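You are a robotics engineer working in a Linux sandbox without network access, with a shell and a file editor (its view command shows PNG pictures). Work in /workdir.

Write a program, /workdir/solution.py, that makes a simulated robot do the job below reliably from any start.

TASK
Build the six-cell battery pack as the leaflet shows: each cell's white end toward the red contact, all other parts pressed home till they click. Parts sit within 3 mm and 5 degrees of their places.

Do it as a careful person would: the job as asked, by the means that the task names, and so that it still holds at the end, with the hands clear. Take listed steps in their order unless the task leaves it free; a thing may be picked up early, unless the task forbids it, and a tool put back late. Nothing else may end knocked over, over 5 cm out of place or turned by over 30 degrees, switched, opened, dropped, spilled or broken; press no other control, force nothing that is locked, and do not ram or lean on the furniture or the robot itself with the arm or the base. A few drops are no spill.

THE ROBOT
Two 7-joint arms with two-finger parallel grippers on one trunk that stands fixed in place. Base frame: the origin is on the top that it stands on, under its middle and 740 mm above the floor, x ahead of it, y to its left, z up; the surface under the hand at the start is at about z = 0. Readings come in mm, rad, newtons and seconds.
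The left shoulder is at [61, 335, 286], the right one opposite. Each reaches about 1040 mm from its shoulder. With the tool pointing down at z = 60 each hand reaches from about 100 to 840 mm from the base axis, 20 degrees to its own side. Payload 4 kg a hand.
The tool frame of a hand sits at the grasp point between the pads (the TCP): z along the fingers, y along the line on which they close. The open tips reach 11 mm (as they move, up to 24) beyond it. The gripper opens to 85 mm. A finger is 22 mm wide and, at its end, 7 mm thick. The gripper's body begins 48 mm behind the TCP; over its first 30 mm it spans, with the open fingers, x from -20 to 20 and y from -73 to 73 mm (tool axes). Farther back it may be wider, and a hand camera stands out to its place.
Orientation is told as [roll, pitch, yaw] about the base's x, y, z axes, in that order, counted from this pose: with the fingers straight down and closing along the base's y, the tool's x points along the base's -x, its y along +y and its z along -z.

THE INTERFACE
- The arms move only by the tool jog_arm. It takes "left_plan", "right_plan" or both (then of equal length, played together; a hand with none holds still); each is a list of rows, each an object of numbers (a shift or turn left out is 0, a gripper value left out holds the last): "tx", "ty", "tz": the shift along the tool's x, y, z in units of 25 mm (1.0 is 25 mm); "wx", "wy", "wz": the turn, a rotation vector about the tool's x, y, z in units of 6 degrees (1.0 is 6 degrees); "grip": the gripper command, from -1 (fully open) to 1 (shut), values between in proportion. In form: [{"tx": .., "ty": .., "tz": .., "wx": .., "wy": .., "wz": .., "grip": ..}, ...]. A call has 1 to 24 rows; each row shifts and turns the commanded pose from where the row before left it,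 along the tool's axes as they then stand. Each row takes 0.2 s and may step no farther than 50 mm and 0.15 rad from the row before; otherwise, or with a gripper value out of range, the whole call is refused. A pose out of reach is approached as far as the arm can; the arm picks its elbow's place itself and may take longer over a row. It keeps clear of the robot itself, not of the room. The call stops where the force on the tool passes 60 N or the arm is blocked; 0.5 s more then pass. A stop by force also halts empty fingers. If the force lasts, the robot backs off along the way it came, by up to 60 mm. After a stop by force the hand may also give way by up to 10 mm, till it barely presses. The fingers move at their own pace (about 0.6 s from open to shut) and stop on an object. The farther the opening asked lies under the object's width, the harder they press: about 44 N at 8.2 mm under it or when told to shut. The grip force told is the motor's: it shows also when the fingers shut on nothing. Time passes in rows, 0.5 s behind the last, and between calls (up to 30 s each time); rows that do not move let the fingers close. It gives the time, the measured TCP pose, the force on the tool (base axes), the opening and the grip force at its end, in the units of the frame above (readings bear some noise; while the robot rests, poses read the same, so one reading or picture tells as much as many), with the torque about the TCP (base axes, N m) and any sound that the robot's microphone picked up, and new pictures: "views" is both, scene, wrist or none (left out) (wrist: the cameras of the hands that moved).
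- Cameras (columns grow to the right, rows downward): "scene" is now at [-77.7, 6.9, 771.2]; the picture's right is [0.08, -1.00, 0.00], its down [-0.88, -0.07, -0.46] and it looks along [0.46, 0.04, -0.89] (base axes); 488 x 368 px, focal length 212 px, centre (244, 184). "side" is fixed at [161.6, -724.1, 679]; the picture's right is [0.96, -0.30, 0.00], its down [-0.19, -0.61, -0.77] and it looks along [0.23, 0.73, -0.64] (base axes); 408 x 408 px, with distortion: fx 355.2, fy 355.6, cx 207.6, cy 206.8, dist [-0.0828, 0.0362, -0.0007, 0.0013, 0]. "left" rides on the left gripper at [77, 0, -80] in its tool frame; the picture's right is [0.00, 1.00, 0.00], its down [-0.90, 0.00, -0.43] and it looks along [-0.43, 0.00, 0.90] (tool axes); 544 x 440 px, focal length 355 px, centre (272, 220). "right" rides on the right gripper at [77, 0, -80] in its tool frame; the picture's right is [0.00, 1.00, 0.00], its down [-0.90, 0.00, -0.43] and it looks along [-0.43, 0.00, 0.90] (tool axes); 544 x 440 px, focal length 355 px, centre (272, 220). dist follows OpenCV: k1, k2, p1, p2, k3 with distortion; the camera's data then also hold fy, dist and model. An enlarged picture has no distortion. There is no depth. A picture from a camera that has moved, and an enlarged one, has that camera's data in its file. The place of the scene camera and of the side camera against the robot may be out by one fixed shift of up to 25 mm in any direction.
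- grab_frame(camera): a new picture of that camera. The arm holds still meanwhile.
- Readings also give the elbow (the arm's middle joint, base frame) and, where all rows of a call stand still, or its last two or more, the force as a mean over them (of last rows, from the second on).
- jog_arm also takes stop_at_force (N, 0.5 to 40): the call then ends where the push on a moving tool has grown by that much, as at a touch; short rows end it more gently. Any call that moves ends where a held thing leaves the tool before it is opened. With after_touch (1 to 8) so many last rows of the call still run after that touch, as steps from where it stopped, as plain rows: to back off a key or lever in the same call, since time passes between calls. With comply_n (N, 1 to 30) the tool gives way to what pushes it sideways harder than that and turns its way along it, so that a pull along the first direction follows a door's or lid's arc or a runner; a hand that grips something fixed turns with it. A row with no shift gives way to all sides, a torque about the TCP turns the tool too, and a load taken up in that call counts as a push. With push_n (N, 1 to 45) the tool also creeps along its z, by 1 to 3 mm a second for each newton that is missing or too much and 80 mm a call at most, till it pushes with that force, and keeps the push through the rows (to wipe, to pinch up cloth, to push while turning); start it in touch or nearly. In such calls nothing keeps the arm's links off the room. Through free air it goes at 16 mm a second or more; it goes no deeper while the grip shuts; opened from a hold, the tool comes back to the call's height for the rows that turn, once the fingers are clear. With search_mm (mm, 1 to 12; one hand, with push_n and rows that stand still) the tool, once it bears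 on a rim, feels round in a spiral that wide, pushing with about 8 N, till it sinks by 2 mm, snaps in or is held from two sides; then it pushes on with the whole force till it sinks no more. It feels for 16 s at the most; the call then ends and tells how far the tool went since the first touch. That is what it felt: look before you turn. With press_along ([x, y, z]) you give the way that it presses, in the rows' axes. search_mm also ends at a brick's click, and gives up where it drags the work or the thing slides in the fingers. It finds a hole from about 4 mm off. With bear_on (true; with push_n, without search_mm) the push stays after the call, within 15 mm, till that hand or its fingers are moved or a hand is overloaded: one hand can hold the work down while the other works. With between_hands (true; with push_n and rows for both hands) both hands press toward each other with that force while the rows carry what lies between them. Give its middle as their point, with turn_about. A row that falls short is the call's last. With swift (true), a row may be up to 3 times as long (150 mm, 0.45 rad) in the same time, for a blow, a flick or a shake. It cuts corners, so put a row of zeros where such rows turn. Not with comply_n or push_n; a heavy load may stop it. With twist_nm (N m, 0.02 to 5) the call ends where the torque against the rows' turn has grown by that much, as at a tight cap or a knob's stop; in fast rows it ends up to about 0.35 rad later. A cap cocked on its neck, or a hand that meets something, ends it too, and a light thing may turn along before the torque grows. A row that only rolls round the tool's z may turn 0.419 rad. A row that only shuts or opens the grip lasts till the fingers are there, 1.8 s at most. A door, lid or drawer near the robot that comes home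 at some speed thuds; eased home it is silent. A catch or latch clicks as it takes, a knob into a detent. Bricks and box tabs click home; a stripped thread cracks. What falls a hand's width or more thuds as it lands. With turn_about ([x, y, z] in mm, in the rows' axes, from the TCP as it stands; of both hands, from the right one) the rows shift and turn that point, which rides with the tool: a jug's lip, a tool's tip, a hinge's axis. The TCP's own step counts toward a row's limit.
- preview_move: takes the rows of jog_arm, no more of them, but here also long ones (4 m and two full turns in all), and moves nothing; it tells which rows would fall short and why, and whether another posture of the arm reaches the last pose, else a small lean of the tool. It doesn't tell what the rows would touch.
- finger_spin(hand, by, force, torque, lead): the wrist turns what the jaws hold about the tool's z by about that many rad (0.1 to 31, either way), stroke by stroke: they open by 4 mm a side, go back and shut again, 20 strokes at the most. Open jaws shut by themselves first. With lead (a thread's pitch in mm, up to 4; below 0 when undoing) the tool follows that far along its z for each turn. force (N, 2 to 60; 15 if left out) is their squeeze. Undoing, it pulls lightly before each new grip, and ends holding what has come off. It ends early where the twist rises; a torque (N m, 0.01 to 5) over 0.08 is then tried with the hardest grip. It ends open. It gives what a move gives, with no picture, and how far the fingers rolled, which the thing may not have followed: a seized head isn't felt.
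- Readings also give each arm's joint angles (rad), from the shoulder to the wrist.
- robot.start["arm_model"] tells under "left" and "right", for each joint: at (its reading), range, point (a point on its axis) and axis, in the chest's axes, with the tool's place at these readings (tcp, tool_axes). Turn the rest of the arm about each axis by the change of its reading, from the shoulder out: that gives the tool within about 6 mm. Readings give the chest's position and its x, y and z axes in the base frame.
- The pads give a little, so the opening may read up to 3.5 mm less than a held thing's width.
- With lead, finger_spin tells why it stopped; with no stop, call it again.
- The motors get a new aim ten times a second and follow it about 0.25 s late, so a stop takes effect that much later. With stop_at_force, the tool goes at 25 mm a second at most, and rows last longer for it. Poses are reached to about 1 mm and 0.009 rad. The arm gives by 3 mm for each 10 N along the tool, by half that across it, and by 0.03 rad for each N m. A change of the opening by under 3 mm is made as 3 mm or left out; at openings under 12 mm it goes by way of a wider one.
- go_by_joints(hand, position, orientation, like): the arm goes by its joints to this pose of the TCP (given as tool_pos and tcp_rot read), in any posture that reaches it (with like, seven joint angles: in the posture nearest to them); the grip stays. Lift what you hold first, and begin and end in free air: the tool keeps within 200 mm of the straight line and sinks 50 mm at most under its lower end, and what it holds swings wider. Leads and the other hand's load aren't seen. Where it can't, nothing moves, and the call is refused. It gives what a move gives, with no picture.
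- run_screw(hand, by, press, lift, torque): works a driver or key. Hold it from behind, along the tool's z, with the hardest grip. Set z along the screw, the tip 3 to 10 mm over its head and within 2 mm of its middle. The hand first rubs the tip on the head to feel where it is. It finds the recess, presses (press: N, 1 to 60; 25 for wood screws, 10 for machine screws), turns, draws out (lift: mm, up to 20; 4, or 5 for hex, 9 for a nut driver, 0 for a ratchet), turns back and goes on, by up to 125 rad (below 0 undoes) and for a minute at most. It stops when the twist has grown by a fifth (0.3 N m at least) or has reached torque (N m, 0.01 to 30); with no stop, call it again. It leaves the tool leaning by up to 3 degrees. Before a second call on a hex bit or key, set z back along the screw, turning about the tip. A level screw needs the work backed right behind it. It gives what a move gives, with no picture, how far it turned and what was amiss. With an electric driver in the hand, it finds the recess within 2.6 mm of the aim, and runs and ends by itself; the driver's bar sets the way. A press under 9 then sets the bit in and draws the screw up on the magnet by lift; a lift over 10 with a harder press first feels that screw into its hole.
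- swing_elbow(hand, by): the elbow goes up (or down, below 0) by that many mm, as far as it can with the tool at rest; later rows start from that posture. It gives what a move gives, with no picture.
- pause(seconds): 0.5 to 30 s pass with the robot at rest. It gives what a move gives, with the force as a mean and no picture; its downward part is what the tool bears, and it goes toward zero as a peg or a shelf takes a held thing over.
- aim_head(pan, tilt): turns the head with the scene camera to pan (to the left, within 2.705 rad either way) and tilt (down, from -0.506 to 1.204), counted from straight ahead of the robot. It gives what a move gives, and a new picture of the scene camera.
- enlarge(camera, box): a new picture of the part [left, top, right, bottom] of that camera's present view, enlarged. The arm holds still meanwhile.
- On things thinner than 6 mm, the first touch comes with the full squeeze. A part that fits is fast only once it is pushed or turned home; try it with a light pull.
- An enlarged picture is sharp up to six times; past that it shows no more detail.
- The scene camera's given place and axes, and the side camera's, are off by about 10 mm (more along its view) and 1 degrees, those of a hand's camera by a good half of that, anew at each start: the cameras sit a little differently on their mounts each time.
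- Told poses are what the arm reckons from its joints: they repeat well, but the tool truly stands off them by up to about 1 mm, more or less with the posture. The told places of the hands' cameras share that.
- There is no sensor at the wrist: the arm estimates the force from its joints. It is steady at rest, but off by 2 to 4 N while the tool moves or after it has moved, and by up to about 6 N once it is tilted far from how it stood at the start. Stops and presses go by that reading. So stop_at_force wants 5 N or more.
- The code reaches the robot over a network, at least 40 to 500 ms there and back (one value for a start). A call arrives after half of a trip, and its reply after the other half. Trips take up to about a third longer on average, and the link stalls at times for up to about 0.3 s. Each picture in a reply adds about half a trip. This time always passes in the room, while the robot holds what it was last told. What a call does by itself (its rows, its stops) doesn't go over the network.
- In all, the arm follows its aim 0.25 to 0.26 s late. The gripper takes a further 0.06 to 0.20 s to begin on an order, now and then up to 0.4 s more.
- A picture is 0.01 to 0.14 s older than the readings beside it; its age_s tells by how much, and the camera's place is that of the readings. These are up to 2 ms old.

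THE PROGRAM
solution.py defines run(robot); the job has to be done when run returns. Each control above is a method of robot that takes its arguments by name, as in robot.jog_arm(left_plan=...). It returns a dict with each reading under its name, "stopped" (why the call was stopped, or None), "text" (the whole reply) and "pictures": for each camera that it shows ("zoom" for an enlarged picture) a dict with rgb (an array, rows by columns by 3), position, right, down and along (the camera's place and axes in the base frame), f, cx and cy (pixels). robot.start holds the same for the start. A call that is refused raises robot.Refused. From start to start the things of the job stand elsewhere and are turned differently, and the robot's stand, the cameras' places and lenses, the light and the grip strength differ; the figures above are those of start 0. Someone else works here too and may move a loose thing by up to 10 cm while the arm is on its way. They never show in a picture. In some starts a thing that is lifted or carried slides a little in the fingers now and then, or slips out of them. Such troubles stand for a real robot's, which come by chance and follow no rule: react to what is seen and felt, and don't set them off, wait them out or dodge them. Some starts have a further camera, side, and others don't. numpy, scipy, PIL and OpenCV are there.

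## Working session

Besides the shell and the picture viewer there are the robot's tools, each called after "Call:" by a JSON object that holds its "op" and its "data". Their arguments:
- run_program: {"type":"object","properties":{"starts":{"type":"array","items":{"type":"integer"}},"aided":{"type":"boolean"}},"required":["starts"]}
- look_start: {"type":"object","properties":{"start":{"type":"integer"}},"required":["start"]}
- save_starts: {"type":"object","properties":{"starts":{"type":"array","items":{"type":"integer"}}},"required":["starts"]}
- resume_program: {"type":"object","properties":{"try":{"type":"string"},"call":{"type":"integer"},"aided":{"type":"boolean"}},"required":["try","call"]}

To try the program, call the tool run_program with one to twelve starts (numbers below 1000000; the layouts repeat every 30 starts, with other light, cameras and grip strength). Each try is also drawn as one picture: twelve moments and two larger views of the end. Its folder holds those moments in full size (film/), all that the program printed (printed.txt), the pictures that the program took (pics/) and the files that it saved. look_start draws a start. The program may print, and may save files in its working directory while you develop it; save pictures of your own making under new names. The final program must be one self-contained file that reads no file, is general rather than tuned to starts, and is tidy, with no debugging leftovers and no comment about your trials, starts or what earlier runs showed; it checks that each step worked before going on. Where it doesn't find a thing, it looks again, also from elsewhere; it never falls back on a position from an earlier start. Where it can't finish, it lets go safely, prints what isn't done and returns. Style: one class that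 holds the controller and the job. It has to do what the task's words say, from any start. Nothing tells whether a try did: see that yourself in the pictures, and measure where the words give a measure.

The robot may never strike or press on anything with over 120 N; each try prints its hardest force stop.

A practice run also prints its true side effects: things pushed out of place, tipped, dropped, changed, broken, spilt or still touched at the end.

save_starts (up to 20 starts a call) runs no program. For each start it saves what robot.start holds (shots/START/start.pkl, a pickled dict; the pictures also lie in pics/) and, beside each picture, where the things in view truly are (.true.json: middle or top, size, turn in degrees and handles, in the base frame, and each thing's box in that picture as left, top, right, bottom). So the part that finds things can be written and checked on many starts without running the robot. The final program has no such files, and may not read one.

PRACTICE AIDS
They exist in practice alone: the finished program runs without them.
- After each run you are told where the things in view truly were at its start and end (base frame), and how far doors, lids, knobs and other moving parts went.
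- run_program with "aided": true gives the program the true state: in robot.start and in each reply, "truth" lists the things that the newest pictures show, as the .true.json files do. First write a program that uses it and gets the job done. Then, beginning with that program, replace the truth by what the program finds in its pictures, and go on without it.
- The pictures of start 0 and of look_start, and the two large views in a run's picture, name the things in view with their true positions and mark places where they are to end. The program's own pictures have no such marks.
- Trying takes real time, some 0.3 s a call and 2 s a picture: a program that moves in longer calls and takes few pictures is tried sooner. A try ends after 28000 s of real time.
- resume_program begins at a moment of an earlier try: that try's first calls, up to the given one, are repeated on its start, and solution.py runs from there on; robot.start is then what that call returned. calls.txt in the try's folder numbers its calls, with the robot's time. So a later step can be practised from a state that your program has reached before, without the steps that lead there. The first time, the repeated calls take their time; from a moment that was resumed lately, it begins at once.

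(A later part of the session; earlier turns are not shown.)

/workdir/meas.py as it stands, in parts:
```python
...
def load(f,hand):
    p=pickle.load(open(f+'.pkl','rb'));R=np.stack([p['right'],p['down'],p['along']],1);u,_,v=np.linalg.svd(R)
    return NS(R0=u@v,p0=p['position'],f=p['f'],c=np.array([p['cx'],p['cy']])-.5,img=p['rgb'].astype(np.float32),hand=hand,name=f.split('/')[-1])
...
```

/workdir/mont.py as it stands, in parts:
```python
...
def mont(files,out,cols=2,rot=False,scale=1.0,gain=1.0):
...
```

```bash
cd /workdir; cat dev.py data.py; cat /tmp/scene.py; cat /tmp/cal.py /tmp/cal2.py; cat exp.py
```

```text
import os;os.environ.setdefault('OPENBLAS_NUM_THREADS','1')
import glob,pickle,json,sys,time
exec(''.join(open(f).read() for f in sorted(glob.glob('/workdir/src/[a-y]_*.py'))))
from mont import mont
np.set_printoptions(precision=2,suppress=True,linewidth=170)
def overlay(view,things,gain=1.4,label='',screens=()):
    im=np.clip(view.rgb[...,::-1]*float(gain),0,255).astype(np.uint8).copy()
    for k,(t,p) in enumerate(things):
        for q in project(view,apply(p,t.at[visible_edges(t,p,view,screens)])).round().astype(int): im[q[1]:q[1]+1,q[0]:q[0]+2]=(255,0,255)
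    cv2.putText(im,str(label),(4,14),0,.5,(0,255,255),1)
    return im
def six(p): return np.r_[p[:3,3],rotvec(p)*1000]
from dev import *
def files(): return {int(f.split('start')[1].split('/')[0]):f for f in sorted(glob.glob('/workdir/runs/01[12]_start*/survey.pkl'))}
def truth(n): return json.load(open(f'/workdir/shots/{n%30}/pics/000_scene.true.json'))['things']
MO=pickle.load(open('/workdir/v/mounts.pkl','rb'))
def views(n):
    out=[]
    for p in pickle.load(open(files()[n],'rb')):
        v=make_view(p);v.tool=v.pose@inv(MOUNT);v.pose=v.tool@MO[n,p['hand']];v.opening=p['opening'];v.hand=p['hand'];out.append(v)
    return out
def ortho(v,xs,ys,z):
    G=np.stack([*np.meshgrid(xs,ys,indexing='ij'),np.full((len(xs),len(ys)),z)],-1);u=project(v,G)
    return sample(v.rgb,u),in_picture(v,u)&(u[...,1]<300)
def labelled(n):
    V=views(n)
    for h in HANDS:
        m=mat_tint([v for v in V if v.hand==h])
        for v in V:
            if v.hand==h: label(v,m,[apply(v.tool,p) for p in finger_pieces(v.opening)])
    return V
PAL=np.array([(0,0,0),(110,110,40),(90,150,200),(0,110,255),(0,0,255),(255,60,0),(0,255,255),(100,255,0),(0,130,0),(255,255,255),(140,140,140),(70,60,70)],np.uint8)
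import sys;sys.path.insert(0,'/workdir')
from data import *
ALL={};LEVEL=np.array([1,1,0,0,0,1.]);FREE=np.ones(6)
def analyse(n):
    V=labelled(n);strike_out(V,TRUNK.shape,np.eye(4));out=[];T=truth(n);border=mat_border(V)
    allowed=lambda p:depth_in(border,p)>15
    line='';t=time.time()
    for sort,count,dof in [(TRAY,1,LEVEL),(RAIL,1,LEVEL),(LEAFLET,1,LEVEL),(LID,1,LEVEL),(CELL,6,LEVEL),(BLOCK,1,LEVEL),(RACK,1,LEVEL),(HOLDER,1,LEVEL),(BOARD,1,FREE),(BRIDGES[RED],1,FREE),(BRIDGES[BLUE],1,FREE),(BRIDGES[WHITE],2,FREE),(FUSE,1,FREE),(SWITCH,1,FREE),(PIN,2,FREE)]:
        r=sort.shape.radius;d=np.clip(r/10,3,8)
        spread=dof*np.r_[d,d,d,.35 if r<60 else .03,.35,d/r]
        F=search(sort,V,(lambda q:allowed(q)&(q[:,0]>out[0][1][0,3])) if sort is LEAFLET else allowed,spread,count+3);ALL[sort.name]=F;err=0;qs=[]
        for k in range(count):
            q,p=F[0];qs.append(q)
            if sort is TRAY: p=max((p@h for h in HALF_TURN),key=lambda p:paint_score(sort.shape,p[None],V,4000)[0][0])
            out.append((sort,p));strike_out(V,sort.shape,p);c=apply(p,sort.shape.middle)
            F=sorted([(likeness(sort,f[1],V),f[1]) for f in F[1:]],key=lambda f:-f[0])
            tt=[t for t in T if sort.name.split()[-1] in t['name'] and sort.name.split()[0] in t['name'] and (sort is not BOARD or 'prot' in t['name'])]
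            if tt:
                tt=min(tt,key=lambda t:np.linalg.norm(t['centre']-c));err=max(err,np.linalg.norm(tt['centre']-c))
                if sort in(CELL,LID) and abs((np.degrees(np.arctan2(p[1,0],p[0,0]))-tt['yaw']+180)%360-180)>5: line+='YAW!'
            if sort is TRAY and p[1,0]>0: line+='FLIP!'
            if sort in(RAIL,LEAFLET): line+=str(apply(inv(out[0][1]),c)[:2].round().astype(int))
            if sort is RAIL: border=np.vstack([border,np.r_[p[:3,1],-p[:3,1]@p[:3,3]]*-np.sign(apply(inv(p),out[0][1][:3,3])[1])])
        line+='%s %d/%d%s|'%(sort.name.split()[-1][:2],100*min(qs),100*F[0][0] if F else 0,' E%.0f'%err if err>3.5 else '')
    print(n,line,round(time.time()-t),flush=True);return V,out
if __name__=='__main__':
    for n in sys.argv[1:]: V,out=analyse(int(n))
    mont([overlay(V[i],[(s.shape,p) for s,p in out],1.1) for i in (2,5,10,11)],'/workdir/v/a.png',2,scale=1.3)
import sys;sys.path.insert(0,'/workdir')
from data import *
out={}
for n,f in sorted(files().items()):
    P=pickle.load(open(f,'rb'))
    for h in HANDS:
        t=time.time()
        V=[make_view(p) for p in P if p['hand']==h];S=[pads_shape(p['opening']) for p in P if p['hand']==h]
        m=[inv(p['tool'])@v.pose for p,v in zip([p for p in P if p['hand']==h],V)]
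        for v in V: v.pose=MOUNT.copy()
        p0,q0=find_pads(V[3],S[3])
        p,q=fit(S,p0,V,(1,.7,.5,.4),(3,3,3,.02,.02,.02))
        out[n,h]=inv(p)@MOUNT
        print(n,h[0],six(inv(MOUNT)@out[n,h]),round(q0,2),round(q,2),six(inv(p0)@p),round(time.time()-t,1), np.abs([six(inv(MOUNT)@x) for x in m[1:]]).max(0)[[0,2,4]])
pickle.dump(out,open('/workdir/v/mounts.pkl','wb'))
import sys;sys.path.insert(0,'/workdir')
from data import *
LEVEL=np.array([1,1,0,0,0,1.]);out={}
for n in map(int,sys.argv[1:]):
    V=labelled(n);border=mat_border(V);allowed=lambda p:depth_in(border,p)>15;T=[];t=time.time()
    for sort in (TRAY,LID,BLOCK):
        p=search(sort,V,allowed,LEVEL*np.r_[8,8,8,0,0,.05],2)[0][1]
        p=max((p@h for h in HALF_TURN),key=lambda p:paint_score(sort.shape,p[None],V,4000)[0][0]);strike_out(V,sort.shape,p);T.append([sort.shape,p])
    M={h:MO[n,h] for h in HANDS};qs=[]
    for v in V: v.screens=[(pads_shape(v.opening),v.tool)]
    for it,reach in enumerate(((4,3,2),(2,1.5),(1.5,1),(1,1))):
        for e in T:
            e[1],q=fit(e[0],e[1],showing(V,*e),reach,(3,3,1e-3,1e-5,1e-5,.02));qs.append(round(q,2))
        for h in HANDS:
            S=[];W=[]
            for v in V:
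                if v.hand!=h: continue
                w=Record(**{**vars(v),'pose':M[h],'screens':[]});S.append(pads_shape(v.opening));W.append(w)
                for e in T:
                    if showing([v],*e): S.append(moved(e[0],inv(v.tool)@e[1]));W.append(w)
            p,q=fit(S,np.eye(4),W,reach if it else (2,2,2),(2,2,2,.01,.01,.01));M[h]=inv(p)@M[h]
            for v in V:
                if v.hand==h: v.pose=v.tool@M[h]
    print(n,qs[:3],qs[-3:],*[six(inv(MO[n,h])@M[h]).round(1) for h in HANDS],round(time.time()-t),T[0][1][:2,3])
    for h in HANDS: out[n,h]=M[h]
pickle.dump(out,open('/tmp/m%s.pkl'%sys.argv[1],'wb'))
import sys;sys.path.insert(0,'/workdir')
from dev import *
class B:
    def __init__(s,robot):
        s.robot=robot;s.now=robot.start;s.aim={h:s.pose(h) for h in HANDS};s.cor={};s.t0=time.time()
    def pose(s,h): return frame(Rotation.from_euler('xyz',s.now[h+'_tcp_rot']).as_matrix()@np.diag([-1.,1,-1]),s.now[h+'_tool_pos'])
    def show(s,h,tag=''):
        n=s.now;extra=[l for l in n['text'].split('\n') if not l.startswith(('left','right','t:','chest','head'))]
        print(tag,h[0],n[h+'_tool_pos'],'F',n[h+'_force'],'w',n[h+'_opening'],n[h+'_finger_force'],'q',np.round(n[h+'_joint angles'],1).tolist(),'t',n['t'],round(time.time()-s.t0),n['stopped'] or '',*extra)
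    def jog(s,h,poses,grip=None,**k):
        rows=as_rows(s.aim[h],poses)
        if grip is not None: rows[0]['grip']=grip_value(grip)
        for i in range(0,len(rows),24):
            s.now=s.robot.jog_arm(**{h+'_plan':rows[i:i+24]},**k)
            if s.now['stopped']: break
        s.aim[h]=poses[-1];d,a=apart(s.aim[h],s.pose(h))
        if s.now['stopped'] or k or d>2.5 or a>1.2:
            if not k: s.show(h,f'OFF {d:.1f} {a:.1f}')
            s.aim[h]=s.pose(h)
    def path(s,h,goal,**k):
        q7=s.now[h+'_joint angles'][6];best=None
        for w in(0,1,-1):
            P=glide(s.aim[h],goal,w,**k);r=np.unwrap(np.r_[q7,posture(h,np.array([s.aim[h]]+P)).roll])
            c=max(abs(r[-1]),3)+1e-3*len(P)
            if best is None or c<best[0]: best=(c,P)
        return best[1]
    def go(s,h,goal,grip=None,stride=45,**k): s.jog(h,s.path(h,goal,stride=stride),grip,**k)
    def grip(s,h,w):
        s.now=s.robot.jog_arm(**{h+'_plan':[dict(grip=grip_value(w))]});s.show(h,f'grip{w}')
    def snap(s,h,pts=None,name=None,pad=8):
        if pts is None: r=s.robot.grab_frame(camera=h)
        else:
            v=Record(pose=s.pose(h)@MOUNT@s.cor.get(h,np.eye(4)),f=354.8,centre=np.array([271.5,219.5]));u=project(v,pts);c=(u.max(0)+u.min(0))/2
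            w=min(272,max(46,(np.ptp(u,axis=0)/2*(1,544/440)).max()+pad));w=np.array([w,w*440/544]);c=np.clip(c,w,np.array([544,440])-w)
            r=s.robot.enlarge(camera=h,box=[int(round(x)) for x in(*(c-w),*(c+w))])
        p=list(r['pictures'].values())[0];v=make_view(p,s.cor.get(h,np.eye(4)));v.tool=make_view(p).pose@inv(MOUNT);v.opening=s.now[h+'_opening']
        if name: cv2.imwrite(name+'.png',p['rgb'][...,::-1]);pickle.dump(dict(p,opening=v.opening,hand=h),open(name+'.pkl','wb'))
        return v
    def calib(s,h,pic=None):
        v=make_view(pic or s.robot.grab_frame(camera=h)['pictures'][h]);v.pose=MOUNT.copy();p,sc=find_pads(v,pads_shape(s.now[h+'_opening']));s.cor[h]=inv(MOUNT)@inv(p)@MOUNT;print('calib',h,six(s.cor[h]),sc)
    def see(s,h,thing,pose,name,reaches=(3,2,1.2,.8,.5,.4),slack=(5,5,5,.1,.1,.1),fingers=False):
        v=s.snap(h,apply(pose,thing.corners),name)
        sc=[(pads_shape(v.opening),v.tool)] if fingers else []
        p,q=fit(thing,pose,[v],reaches,slack,sc);cv2.imwrite(name+'_o.png',overlay(v,[(thing,p)],screens=sc))
        print(name,'moved',p[:3,3]-pose[:3,3],np.degrees(rotvec(p@inv(pose))),round(q,2));return p,v
TR0=shift(420.2,15.5,0)@spin(Z,-90)
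def flat(x,y,z,yaw): return shift(x,y,z)@spin(Z,yaw)@spin(Y,90)
def at_tip(point,closing,approach,w): return tool(point,closing,approach)@shift(0,0,-tip_reach(w))
```

```bash
cd /workdir; cat solution.py; ls runs | tail -30; cat shots/0/pics/000_scene.true.json | head -c 3000; echo; cat runs/009*/printed.txt | cut -c1-220
```

```text
import sys;sys.path.insert(0,'/workdir')
from exp import *
def run(robot):
    b=B(robot)
    b.go('left',downward((330,250,250),90))
    for name,GA,GB,wa,wb in (
        ('fuse camA low',at_tip((-2.3,0,-11.5),Y,-X,19),at_tip((-4,0,2),Y,-Z,19),19,25),
        ('fuse cams up',at_tip((-2.3,0,-11.5),-Y,-X,19),at_tip((4,0,2),-Y,-Z,19),19,25),
        ('fuse camA up',at_tip((-2.3,0,-11.5),-Y,-X,19),at_tip((4,0,2),Y,-Z,19),19,25),
        ('pin',at_tip((-4,0,-12),Y,-X,5),at_tip((0,0,1.5),Y,-Z,13),5,19)):
        P=shift(300,0,110)@frame(np.column_stack([unit(np.array([0,-1,1.])),-X,unit(np.array([0,1,1.]))]))
        if np.linalg.det(P)<0: P[:3,1]*=-1
        A,Bb=P@GA,P@GB
        print(name,'cam heights',(A@MOUNT)[:3,3],(Bb@MOUNT)[:3,3],'rolls',posture('right',A).roll,posture('left',Bb).roll)
        b.go('right',A,grip=wa);b.go('right',A);b.go('left',Bb@shift(0,0,-120),grip=wb);b.go('left',Bb@shift(0,0,-30))
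        print(robot.preview_move(left_plan=as_rows(b.aim['left'],[Bb]))['text'])
        if name!='fuse cams up':
            b.go('left',Bb,stride=8,stop_at_force=8);b.show('left','in');print(apart(b.pose('left'),Bb),apart(b.pose('right'),A))
        b.go('left',Bb@shift(0,0,-160))
003_start0
004_start0
005_start0
006_start0
007_start0
008_start0
009_start0
010_start0
011_start0
011_start27
011_start3
012_start13
012_start16
012_start17
012_start18
012_start19
012_start21
012_start22
012_start24
012_start29
012_start5
012_start6
012_start9
013_start0
{"time_s": 0.0, "things": [{"name": "lithium cell", "centre": [288.0, 392.0, 17.0], "size": [65.0, 18.0, 18.0], "yaw": -100.0, "tilt": 10, "foot_top_z": [6.0, 28.0], "box": [145, 178, 162, 186]}, {"name": "lithium cell", "centre": [336.0, 383.0, 17.0], "size": [65.0, 18.0, 18.0], "yaw": 80.0, "tilt": 10, "foot_top_z": [6.0, 28.0], "box": [151, 168, 168, 176]}, {"name": "lithium cell", "centre": [383.0, 375.0, 17.0], "size": [65.0, 18.0, 18.0], "yaw": -100.0, "tilt": 10, "foot_top_z": [6.0, 28.0], "box": [156, 159, 172, 167]}, {"name": "lithium cell", "centre": [272.0, 301.0, 17.0], "size": [65.0, 18.0, 18.0], "yaw": 80.0, "tilt": 10, "foot_top_z": [6.0, 28.0], "box": [166, 183, 184, 192]}, {"name": "lithium cell", "centre": [319.0, 293.0, 17.0], "size": [65.0, 18.0, 18.0], "yaw": 80.0, "tilt": 10, "foot_top_z": [6.0, 28.0], "box": [172, 173, 188, 181]}, {"name": "lithium cell", "centre": [366.0, 284.0, 17.0], "size": [65.0, 18.0, 18.0], "yaw": -100.0, "tilt": 10, "foot_top_z": [6.0, 28.0], "box": [176, 164, 193, 172]}, {"name": "blue contact bridge", "centre": [566.0, -324.0, 3.0], "size": [5.0, 52.0, 19.0], "yaw": -169.0, "tilt": 90, "foot_top_z": [0.0, 5.0], "box": [321, 140, 334, 145]}, {"name": "red contact bridge", "centre":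 [582.0, -256.0, 3.0], "size": [5.0, 52.0, 19.0], "yaw": 129.0, "tilt": 90, "foot_top_z": [0.0, 5.0], "box": [307, 134, 318, 144]}, {"name": "white contact bridge", "centre": [210.0, -235.0, 3.0], "size": [5.0, 52.0, 19.0], "yaw": 169.0, "tilt": 90, "foot_top_z": [0.0, 5.0], "box": [305, 211, 320, 219]}, {"name": "white contact bridge", "centre": [286.0, -267.0, 3.0], "size": [5.0, 52.0, 19.0], "yaw": 91.0, "tilt": 90, "foot_top_z": [0.0, 5.0], "box": [317, 191, 323, 204]}, {"name": "protection board", "centre": [556.0, 43.0, 4.0], "size": [220.0, 8.0, 25.0], "yaw": -90.0, "tilt": 90, "foot_top_z": [0.0, 8.0], "box": [223, 135, 271, 140]}, {"name": "yellow fuse", "centre": [190.0, 93.0, 3.0], "size": [6.0, 19.0, 19.0], "yaw": -97.0, "tilt": 90, "foot_top_z": [0.0, 6.0]}, {"name": "white thermal switch", "centre": [294.0, -321.0, 3.0], "size": [6.0, 19.0, 19.0], "yaw": -170.0, "tilt": 90, "foot_top_z": [0.0, 6.0]}, {"name": "battery lid", "centre": [314.0, 4.0, 7.0], "size": [280.0, 60.0, 13.0], "yaw": -87.0, "tilt": 0, "foot_top_z": [0.0, 13.0], "box": [215, 177, 287, 194]}, {"name": "locking pin", "centre": [513.0, -196.0, 7.0], "size": [13.0, 13.0, 20.0], "yaw": 152.0, "tilt": 90, "foot_top_z": [0.0, 13.0]}, {"name": "locking pin", "centre": [270.0, -225.0, 7.0], "size": [13.0, 13.0, 20.0], "yaw": 125.0, "tilt": 90, "foot_top_z": [0.0, 13.0]}]}
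calib left [ 6.59  0.07 20.    0.68 -0.28 -4.  ] 0.8378904
calib right [ 0.49  3.27  3.01  5.86  4.9  -6.8 ] 0.95621604
 l [421.0, 250.3, 249.8] F [-1.0, -0.1, 0.3] w 85.3 0.1 q [-0.2, 0.2, -0.5, 1.8, 0.1, 1.1, 2.8] t 3.3 2 
-1.030942012159629 2.1106506414301647
 r [581.8, -255.6, 62.0] F [0.1, -1.1, 1.9] w 64.4 0.0 q [0.3, 0.8, 0.2, 1.5, -0.2, 0.8, -0.9] t 7.6 4 
a moved [-0.16  0.43 -0.07] [ 0.07 -0.01 -0.32] 0.95
down r [581.6, -256.2, 21.6] F [-1.3, 0.9, 2.6] w 64.1 0.1 q [0.3, 0.8, 0.2, 1.6, -0.2, 0.7, -0.9] t 10.8 5 
grip40 r [581.7, -256.3, 22.0] F [-1.3, 1.2, 3.1] w 52.6 43.7 q [0.3, 0.8, 0.2, 1.6, -0.2, 0.7, -0.9] t 12.3 6 
 r [581.9, -255.5, 152.5] F [-1.5, 0.5, 0.7] w 52.6 44.2 q [0.3, 0.7, 0.2, 1.5, -0.2, 1.1, -0.9] t 14.0 7 
b moved [-0.6  -0.31 -1.  ] [ 0.02 -0.15 -0.07] 0.93
held [[ 0.   -0.   -1.   -0.73]
 [-0.    1.   -0.   -0.  ]
 [ 1.    0.    0.   19.54]
 [ 0.    0.    0.    1.  ]]
roll namespace(span=np.float64(288.3783888109325), bend=np.float64(0.758348930505341), roll=np.float64(-0.42208649077650934), elbow=array([ 241.42, -285.1 ,  663.02]), wrist=array([ 330.  , -263.18,  362.15]))
HO r [330.4, -43.5, 143.4] F [-0.5, -1.0, -0.5] w 52.6 43.8 q [-0.2, 0.5, -0.5, 2.4, -1.5, 0.5, -0.5] t 17.6 10 
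namespace(span=np.float64(307.12926067234065), bend=np.float64(0.7048809523762921), roll=np.float64(1.0734027897539922), elbow=array([233.24, 251.9 , 661.45]), wrist=array([330.41, 208.1 , 365.67]))
 l [330.1, 9.3, 167.9] F [-1.6, -0.1, 0.7] w 18.0 0.0 q [0.0, 0.4, -0.4, 2.3, -1.4, 0.6, 0.9] t 25.6 15 
c moved [-0.17 -1.1  -1.02] [0.12 0.07 0.02] 0.89
every row is in reach
in l [330.7, -12.8, 146.1] F [-1.5, -0.2, 1.3] w 18.0 0.1 q [0.1, 0.5, -0.4, 2.3, -1.6, 0.5, 1.1] t 30.3 20 
grip0 l [330.8, -12.5, 146.2] F [-0.8, 0.4, 1.2] w 5.0 41.6 q [0.1, 0.5, -0.4, 2.3, -1.6, 0.5, 1.1] t 33.2 23 
 r [331.1, -43.0, 143.1] F [-1.3, -1.7, -1.0] w 52.6 43.9 q [-0.2, 0.5, -0.5, 2.4, -1.4, 0.5, -0.5] t 33.2 23 
grip66 r [331.1, -43.0, 143.1] F [-0.8, -1.1, -0.2] w 66.2 0.0 q [-0.2, 0.5, -0.5, 2.4, -1.5, 0.5, -0.5] t 34.9 24 
e moved [-0.07  0.41 -0.27] [ 2.25 -0.04 -0.03] 0.76
[[ 0.   -1.   -0.   -0.55]
 [-1.   -0.    0.04 -0.42]
 [-0.04  0.   -1.   25.12]
 [ 0.    0.    0.    1.  ]]
 l [420.8, -91.2, 72.9] F [-1.4, 0.4, 0.1] w 5.0 42.1 q [1.0, 0.8, 0.4, 1.5, -0.4, 0.9, -0.6] t 44.8 33 
tray [-0.14  0.06 -0.13  0.97 -0.23 -4.32] 0.7906718
 l [420.8, -91.5, 60.4] F [0.2, -0.1, -0.4] w 5.0 42.0 q [1.0, 0.8, 0.3, 1.5, -0.4, 0.9, -0.6] t 46.6 34 
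[420.34 -91.73  47.51]
touch l [420.5, -91.9, 47.7] F [-1.6, 1.9, 6.4] w 5.0 42.0 q [1.0, 0.9, 0.3, 1.5, -0.4, 0.8, -0.6] t 49.1 36 
push8 l [420.5, -91.8, 47.6] F [-1.8, 1.5, 7.7] w 5.0 41.5 q [1.0, 0.8, 0.3, 1.5, -0.4, 0.8, -0.6] t 51.9 39 
push15 l [420.1, -91.8, 46.6] F [-3.7, 3.8, 15.3] w 5.0 42.2 q [1.0, 0.9, 0.3, 1.5, -0.4, 0.8, -0.6] t 54.0 41  heard: snap
push25 l [420.1, -92.1, 46.6] F [-5.8, 6.3, 23.9] w 5.8 42.4 q [1.0, 0.9, 0.3, 1.5, -0.4, 0.8, -0.6] t 56.1 43 
push35 l [420.1, -92.4, 46.4] F [-8.5, 9.6, 34.4] w 5.8 41.8 q [1.0, 0.9, 0.3, 1.5, -0.4, 0.8, -0.6] t 58.3 45 
push45 l [420.2, -92.5, 46.4] F [-11.3, 12.6, 44.8] w 5.8 42.2 q [1.0, 0.9, 0.3, 1.5, -0.4, 0.8, -0.6] t 60.4 47 
grip14 l [420.4, -91.5, 46.3] F [-0.4, 2.6, -0.1] w 13.7 0.0 q [1.0, 0.9, 0.3, 1.5, -0.4, 0.8, -0.6] t 62.7 49 
OFF 24.5 0.2 l [420.1, -91.4, 63.0] F [-0.2, 0.6, -0.6] w 14.0 0.1 q [1.0, 0.8, 0.3, 1.5, -0.4, 0.9, -0.6] t 63.9 50 
h moved [ 1.94 -0.88  1.79] [-1.01 -1.56  0.11] 0.92
```

View /workdir/start0/pics/000_side.png

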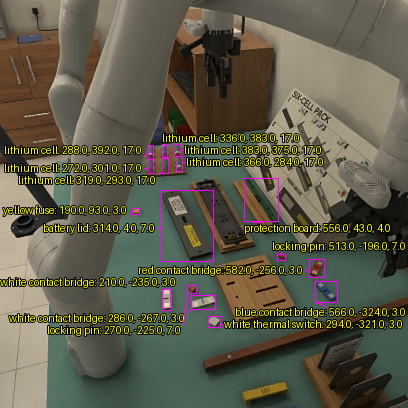

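Call:
{"op": "look_start", "data": {"start": 16}}

```text
t: 0.0
left_tool_pos: [449.7, 93.4, 263.2]
left_tcp_rot: [0.0, 0.0, -0.002]
left_force: [0.0, 0.0, 0.0]
left_ft_torque: [0.0, 0.0, 0.0]
left_opening: 85.1
left_finger_force: 0.0
left_joint angles: [0.19, 0.442, -0.531, 1.503, 0.229, 1.26, 2.395]
left_elbow: [234.9, 302.1, 668.0]
right_tool_pos: [466.9, -277.2, 309.4]
right_tcp_rot: [0.002, 0.002, -0.004]
right_force: [0.0, 0.0, 0.0]
right_ft_torque: [0.0, 0.0, 0.0]
right_opening: 85.1
right_finger_force: 0.2
right_joint angles: [-0.693, 0.621, -1.421, 1.529, 0.611, 1.518, 2.409]
right_elbow: [237.1, -491.8, 632.1]
chest position: [-0.1, -0.1, 285.9]
chest axes: [[1.0, -0.0002, 0.0], [0.0002, 1.0, 0.0], [0.0, 0.0, 1.0]]
head pan, tilt: [0.133, 1.201]
pictures: runs/014_start16/pics/000_scene.png, runs/014_start16/pics/000_right.png, runs/014_start16/pics/000_left.png, runs/014_start16/pics/000_side.png
```

View /workdir/runs/014_start16/pics/000_right.png

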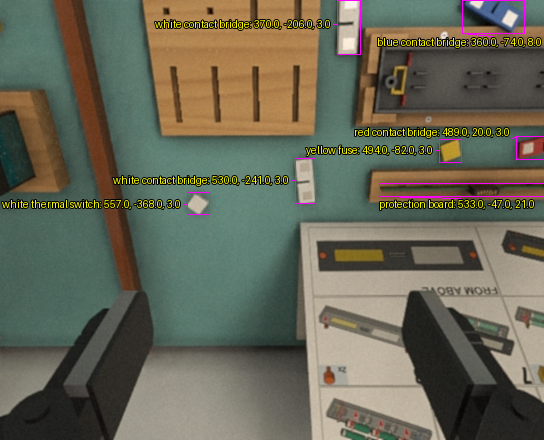

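View /workdir/runs/014_start16/pics/000_left.png

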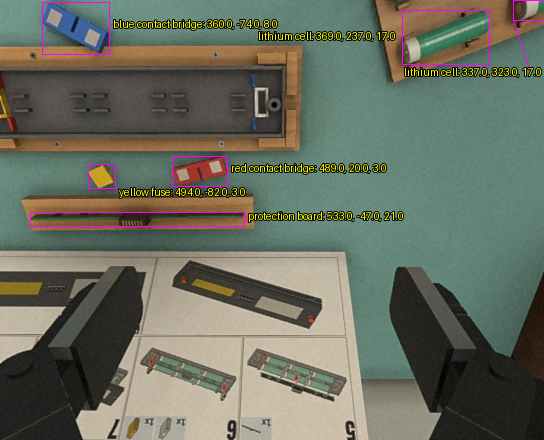

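```bash
cd /workdir; export OPENBLAS_NUM_THREADS=1; python - <<'E'
import pickle
m=pickle.load(open('/workdir/v/mounts.pkl','rb'))
for f in ('/tmp/m0.pkl','/tmp/m18.pkl'): m.update(pickle.load(open(f,'rb')))
pickle.dump(m,open('/workdir/v/mounts.pkl','wb'));print(len(m))
E
(python /tmp/scene.py 0 3 5 6 9 13 16 17 > /tmp/s1.txt &  python /tmp/scene.py 18 19 21 22 24 27 29 > /tmp/s2.txt; wait); cat /tmp/s1.txt /tmp/s2.txt
```

```text
30
0 tr 80/-18|[431 105]ra 77/-42|[  4 167]le 48/6|li 81/-49|YAW!ce 56/-46|bl 93/20|ra 30/-32|ho 90/-19|bo 70/-50|br 84/-50|br 75/-50|br 84/-45|fu 88/-47|sw 89/-40|pi 87/-42| 8
3 tr 80/-24|[429 164]ra 72/-29|[  0 166]le 78/13|li 75/-51|ce 56/-44|bl 95/44|ra 27/-29|ho 87/-18|bo 77/-54|br 80/-42|br 71/-50|br 80/-47|fu 91/-48|sw 90/-26|pi 85/-23| 8
5 tr 79/-25|[432 104]ra 76/-45|[  0 167]le 76/8|li 73/-54|ce 65/-46|bl 94/24|ra 34/-28|ho 85/-20|bo 23/-43 E8|br 81/-41|br 77/-50|br 77/-49|fu 80/-23 E4|sw 81/-33|pi 63/-46| 8
6 tr 79/-28|[432 116]ra 80/-41|[  1 166]le 79/19|li 76/-49|ce 65/-45|bl 93/20|ra 49/-19|ho 80/-24|bo 70/-57|br 71/-45|br 68/-46|br 76/31|fu 87/-44|sw 84/-48|pi 88/-45| 8
9 tr 75/-21|[431 110]ra 73/-43|[-23 156]le 76/9|li 79/-62|ce 60/-45|bl 94/27|ra 30/-28|ho 83/-25|bo 21/-40 E8|br 78/-44|br 68/-50|br 82/3|fu 90/-47|sw 86/-22|pi 85/-43| 8
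13 tr 80/-26|[432 103]ra 77/-44|[ 18 167]le 52/6|li 78/-59|ce 71/-44|bl 94/21|ra 28/-14|ho 92/-20|bo 73/-51 E6|br 70/-45|br 65/-45|br 60/34|fu 91/-47|sw 80/42|pi 79/-45| 9
16 tr 76/-24|[434 106]ra 78/-44|[  6 166]le 76/18|li 69/-53|ce 62/-46|bl 90/28|ra 43/-28|ho 80/-22|bo 3/-30 E17|br 74/-45|br 65/-43|br 77/49|fu 79/-28|sw 78/-48|pi 77/-52| 9
17 tr 77/-25|[434  93]ra 78/-43|[  0 166]le 77/11|li 75/-52|ce 59/-46|bl 93/27|ra 37/-27|ho 85/-26|bo 17/-39 E8|br 79/-40|br 76/-43|br 78/-50|fu 87/-29|sw 82/-43|pi 73/0| 8
18 tr 79/-23|[431 103]ra 79/-43|[ 11 167]le 40/4 E155|li 75/-53|ce 64/-45 E4|bl 94/13|ra 23/-33|ho 87/-8|bo 7/-43 E12|br 69/-49 E4|br 71/-51|br 75/-46|fu 88/-47|sw 80/-12|pi 76/0 E336| 8
19 tr 81/-23|[432 107]ra 74/-45|[  5 161]le 70/14|li 66/-52|ce 67/-45|bl 94/24|ra 27/-32|ho 85/-22|bo 22/-41 E15|br 82/-48|br 64/-49|br 80/-46 E4|fu 84/-47|sw 82/-23 E4|pi 81/0| 8
21 tr 80/-18|[430 106]ra 72/-40|[ -1 164]le 75/15|li 72/-55|ce 60/-43|bl 94/20|ra 23/-28|ho 69/-24|bo 79/-46|br 84/-50|br 62/-40 E4|br 81/-48|fu 88/-49|sw 85/52|pi 86/-43| 8
22 tr 81/-27|[432  92]ra 77/-44|[  0 166]le 74/10|li 77/-55|ce 64/-46|bl 93/22|ra 37/-28|ho 88/-20|bo 77/-49|br 79/-43|br 76/-41|br 51/-43|fu 85/-46|sw 85/-28|pi 82/0| 8
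24 tr 82/-26|[430 103]ra 75/-44|[ -4 167]le 75/17|li 72/-55|ce 49/-45|bl 95/27|ra 36/-32|ho 86/-16|bo 17/-47 E5|br 83/-49|br 39/-48|br 60/49 E4|fu 90/-34|sw 85/-23|pi 84/-41| 8
27 tr 81/-22|[428 113]ra 55/-46|[-84 149]le 75/5|li 77/-55|ce 52/-43 E4|bl 93/30|ra 45/-32|ho 84/-20|bo 22/-42 E4|br 78/-48|br 70/-50|br 79/-51|fu 87/0|sw 80/-21|pi 80/0| 7
29 tr 79/-24|[433 107]ra 79/-43|[  3 166]le 79/22|li 74/-51|ce 63/-43|bl 94/24|ra 56/-27|ho 88/-24|bo 65/-47|br 75/-51|br 74/-49|br 82/-49|fu 87/-47|sw 85/-28|pi 86/0| 8
```

```bash
cd /workdir; ls runs/009_start0 runs/009_start0/pics runs/013_start0 runs/013_start0/film | head -80; cat mont.py
```

```text
runs/009_start0:
a.pkl
a.png
a_o.png
b.pkl
b.png
b_o.png
c.pkl
c.png
c0.pkl
c0.png
c1.pkl
c1.png
c_o.png
calls.txt
d0.pkl
d0.png
d1.pkl
d1.png
e.pkl
e.png
e1.pkl
e1.png
e_o.png
f.pkl
f.png
f_o.png
film
film.png
g.pkl
g.png
h.pkl
h.png
h_o.png
pics
printed.txt
solution.py

runs/009_start0/pics:
000_left.json
000_left.png
000_right.json
000_right.png
000_scene.json
000_scene.png
000_side.json
000_side.png
004_zoom.json
004_zoom.png
009_zoom.json
009_zoom.png
014_left.json
014_left.png
015_right.json
015_right.png
016_zoom.json
016_zoom.png
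020_right.json
020_right.png
021_left.json
021_left.png
026_right.json
026_right.png
027_zoom.json
027_zoom.png
032_zoom.json
032_zoom.png
036_zoom.json
036_zoom.png
046_zoom.json
046_zoom.png

runs/013_start0:
calls.txt
film
film.png
pics
printed.txt
solution.py

import sys,cv2,numpy as np
def mont(files,out,cols=2,rot=False,scale=1.0,gain=1.0):
    ims=[cv2.imread(f) if isinstance(f,str) else f for f in files]
    ims=[cv2.resize(i,None,fx=scale,fy=scale,interpolation=cv2.INTER_AREA if scale<1 else cv2.INTER_CUBIC) for i in ims]
    if rot: ims=[i[::-1,::-1] for i in ims]
    H=max(i.shape[0] for i in ims);W=max(i.shape[1] for i in ims)
    rows=(len(ims)+cols-1)//cols
    o=np.zeros((H*rows,W*cols,3),np.uint8)
    for k,i in enumerate(ims):
        i=np.clip(i*gain,0,255).astype(np.uint8).copy()
        if isinstance(files[k],str): cv2.putText(i,files[k].split('/')[-1][:-4],(4,14),0,0.5,(0,255,255),1)
        o[k//cols*H:k//cols*H+i.shape[0],k%cols*W:k%cols*W+i.shape[1]]=i
    cv2.imwrite(out,o)
if __name__=='__main__':
    import argparse
    a=argparse.ArgumentParser();a.add_argument('f',nargs='+');a.add_argument('-c',type=int,default=2);a.add_argument('-r',action='store_true');a.add_argument('-s',type=float,default=1);a.add_argument('-g',type=float,default=1);a.add_argument('-o',default='/workdir/v/a.png')
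    a=a.parse_args();mont(a.f,a.o,a.c,a.r,a.s,a.g)
```

```bash
cd /workdir; python - <<'E'
from dev import *
ims=[]
for n in ('c0','c1','d0','d1'):
    p=pickle.load(open(f'runs/009_start0/{n}.pkl','rb'));print(n,p['hand'],p['opening'],p['f'],p['position'])
    ims.append(p['rgb'][...,::-1])
mont(ims,'v/a.png',2,scale=1.3,gain=1.8)
E
```

```text
c0 left 18.0 354.8 [407.5  66.6 225.2]
c1 right 52.6 354.8 [ 331.1 -154.4  146.1]
d0 left 18.0 354.8 [408.   44.8 203.1]
d1 right 52.6 354.8 [ 331.1 -154.4  146.1]
```

View /workdir/v/a.png

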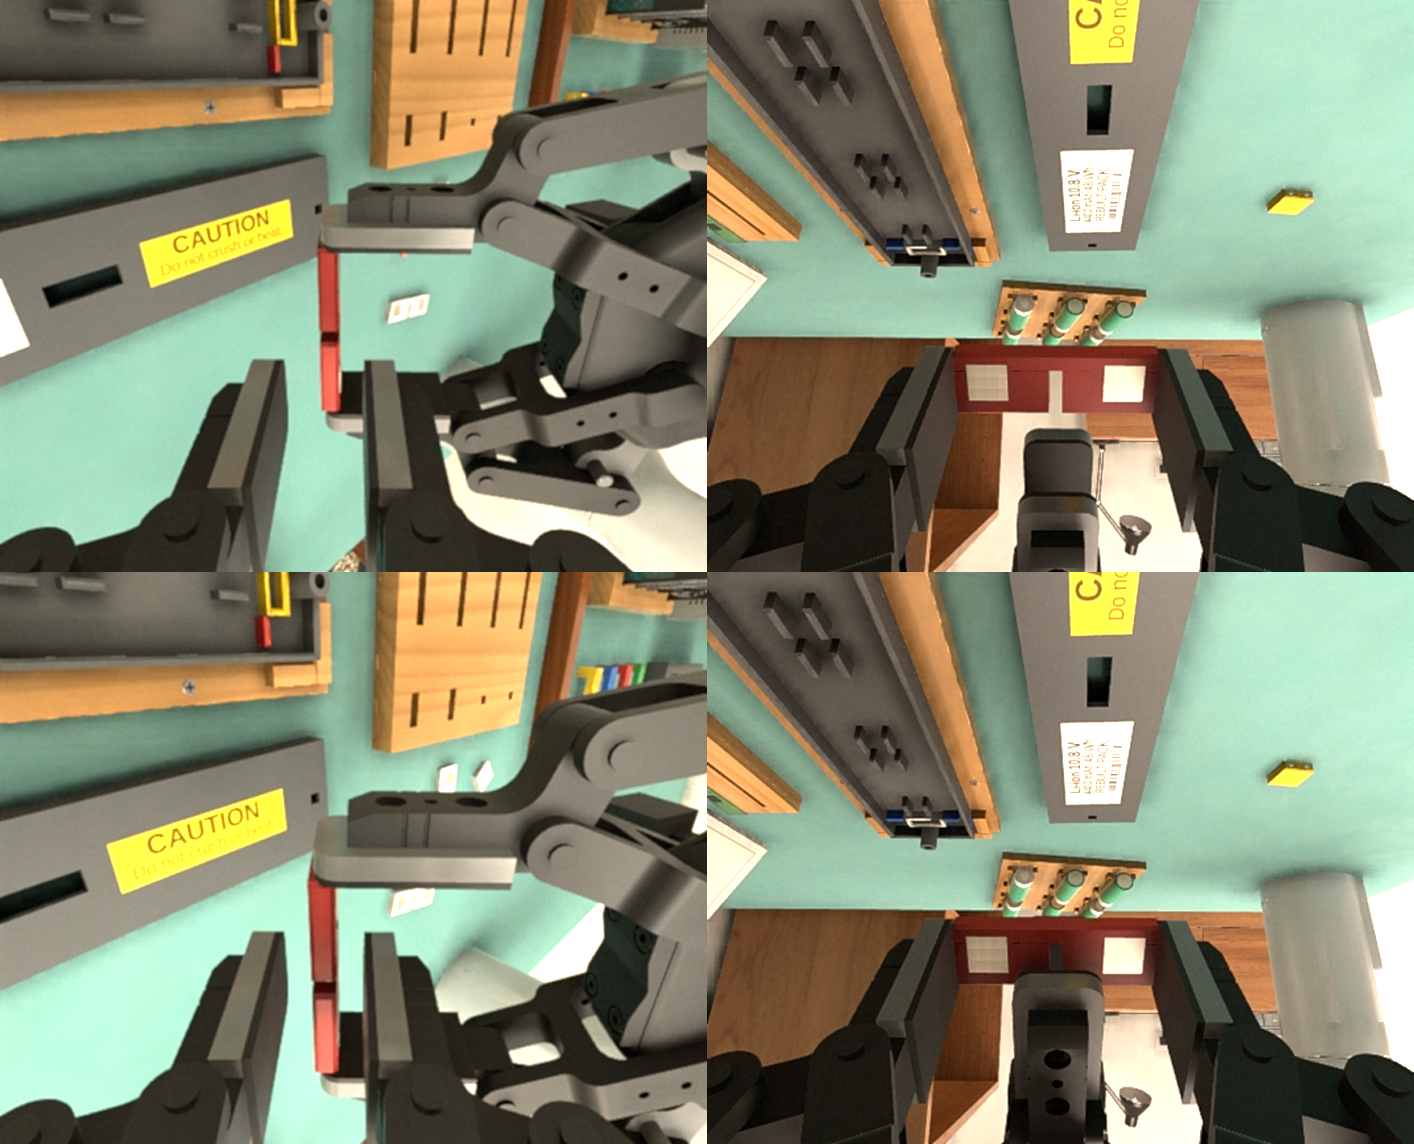

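```bash
cd /workdir; cat runs/012_start5/solution.py; python - <<'E'
import json,numpy as np
for n in range(30):
    T=json.load(open(f'/workdir/shots/{n}/pics/000_scene.true.json'))['things']
    c=np.array([t['centre'] for t in T if 'cell' in t['name']]);l=[t for t in T if 'lid' in t['name']][0];b=[t for t in T if 'board' in t['name']][0]
    print(n,'cells',c.min(0)[:2].astype(int),c.max(0)[:2].astype(int),'lid',np.int32(l['centre'][:2]),int(l['yaw']),'board',np.int32(b['centre']),sep=' ',end=' | ' if n%2==0 else '\n')
E
```

```text
import sys;sys.path.insert(0,'/workdir')
from exp import *
S=[((400,260,20),(420,-380,30),85),((370,360,90),(400,-150,60),60),((290,330,180),(260,-130,180),40),((260,90,190),(330,-380,180),20),((400,210,270),(380,-300,270),85)]
def run(robot):
    b=B(robot);out=[]
    for h in HANDS: out.append(dict(robot.start['pictures'][h],hand=h,opening=b.now[h+'_opening'],tool=b.pose(h)))
    for *st,w in S:
        plans={h:as_rows(b.pose(h),b.path(h,downward((x,y,320),yaw))) for h,(x,y,yaw) in zip(HANDS,st)}
        n=max(map(len,plans.values()))+1
        plans={h:p+[dict(tz=0)]*(n-len(p)) for h,p in plans.items()}
        for p in plans.values(): p[0]=dict(p[0],grip=grip_value(w))
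        for i in range(0,n,24):
            b.now=robot.jog_arm(left_plan=plans['left'][i:i+24],right_plan=plans['right'][i:i+24],views='wrist' if i+24>=n else 'none')
            if b.now['stopped']: print('STOP',b.now['stopped'])
        for h,(x,y,yaw) in zip(HANDS,st):
            b.aim[h]=b.pose(h);d=apart(b.pose(h),downward((x,y,320),yaw))
            if d[0]>6 or d[1]>1.5: print('off',h,d)
            out.append(dict(b.now['pictures'][h],hand=h,opening=b.now[h+'_opening'],tool=b.pose(h)))
    pickle.dump(out,open('survey.pkl','wb'))
0 cells [272 284] [383 392] lid [314   4] -87 board [556  43   4] | 1 cells [263 224] [381 339] lid [203 -58] -88 board [516 -14  21]
2 cells [292 314] [412 432] lid [216 101] -141 board [517  72  21] | 3 cells [343 319] [447 419] lid [251 218] -81 board [534 257   4]
4 cells [243 227] [342 323] lid [284  25] -82 board [524 -40  21] | 5 cells [310 194] [410 290] lid [203 -92] -105 board [503 -88  21]
6 cells [363 230] [474 338] lid [300 -35] -88 board [475 -88   8] | 7 cells [257 304] [353 396] lid [285  99] -92 board [525  65  21]
8 cells [265 207] [389 329] lid [196 -49] -146 board [507  37  21] | 9 cells [390 271] [488 365] lid [300  15] -88 board [517  87  21]
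10 cells [326 196] [453 320] lid [150  16] -80 board [523  10  21] | 11 cells [252 355] [369 470] lid [186  37] 139 board [495 169   9]
12 cells [402 321] [515 432] lid [182  77] 123 board [521   5  21] | 13 cells [336 209] [450 320] lid [255 -42] -89 board [507  -9   4]
14 cells [329 344] [439 450] lid [297 110] -92 board [564 125   4] | 15 cells [214 243] [347 375] lid [ 253 -187] -82 board [558 -78   4]
16 cells [247 203] [369 323] lid [199 -17] -48 board [533 -47  21] | 17 cells [261 226] [370 331] lid [304   4] -81 board [518  66  21]
18 cells [329 282] [429 379] lid [203  46] -85 board [441  28  21] | 19 cells [352 272] [452 369] lid [131  83] -85 board [477   2  21]
20 cells [278 268] [388 375] lid [ 188 -125] -113 board [459 -13  21] | 21 cells [262 282] [392 411] lid [168  69] -104 board [506 187  13]
22 cells [260 214] [367 318] lid [238   7] -113 board [445  63   8] | 23 cells [208 277] [313 379] lid [231  55] -104 board [443  29   4]
24 cells [322 320] [437 432] lid [207 116] -98 board [471  33  21] | 25 cells [216 257] [335 373] lid [210 -39] -72 board [522 160  21]
26 cells [196 252] [313 366] lid [259  -5] -87 board [450 296   4] | 27 cells [374 502] [480 605] lid [212 519] 134 board [523 275  21]
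28 cells [372 200] [499 325] lid [235 -37] 79 board [518 -22  21] | 29 cells [367 237] [470 336] lid [ 196 -176] 83 board [535  19   9]
```

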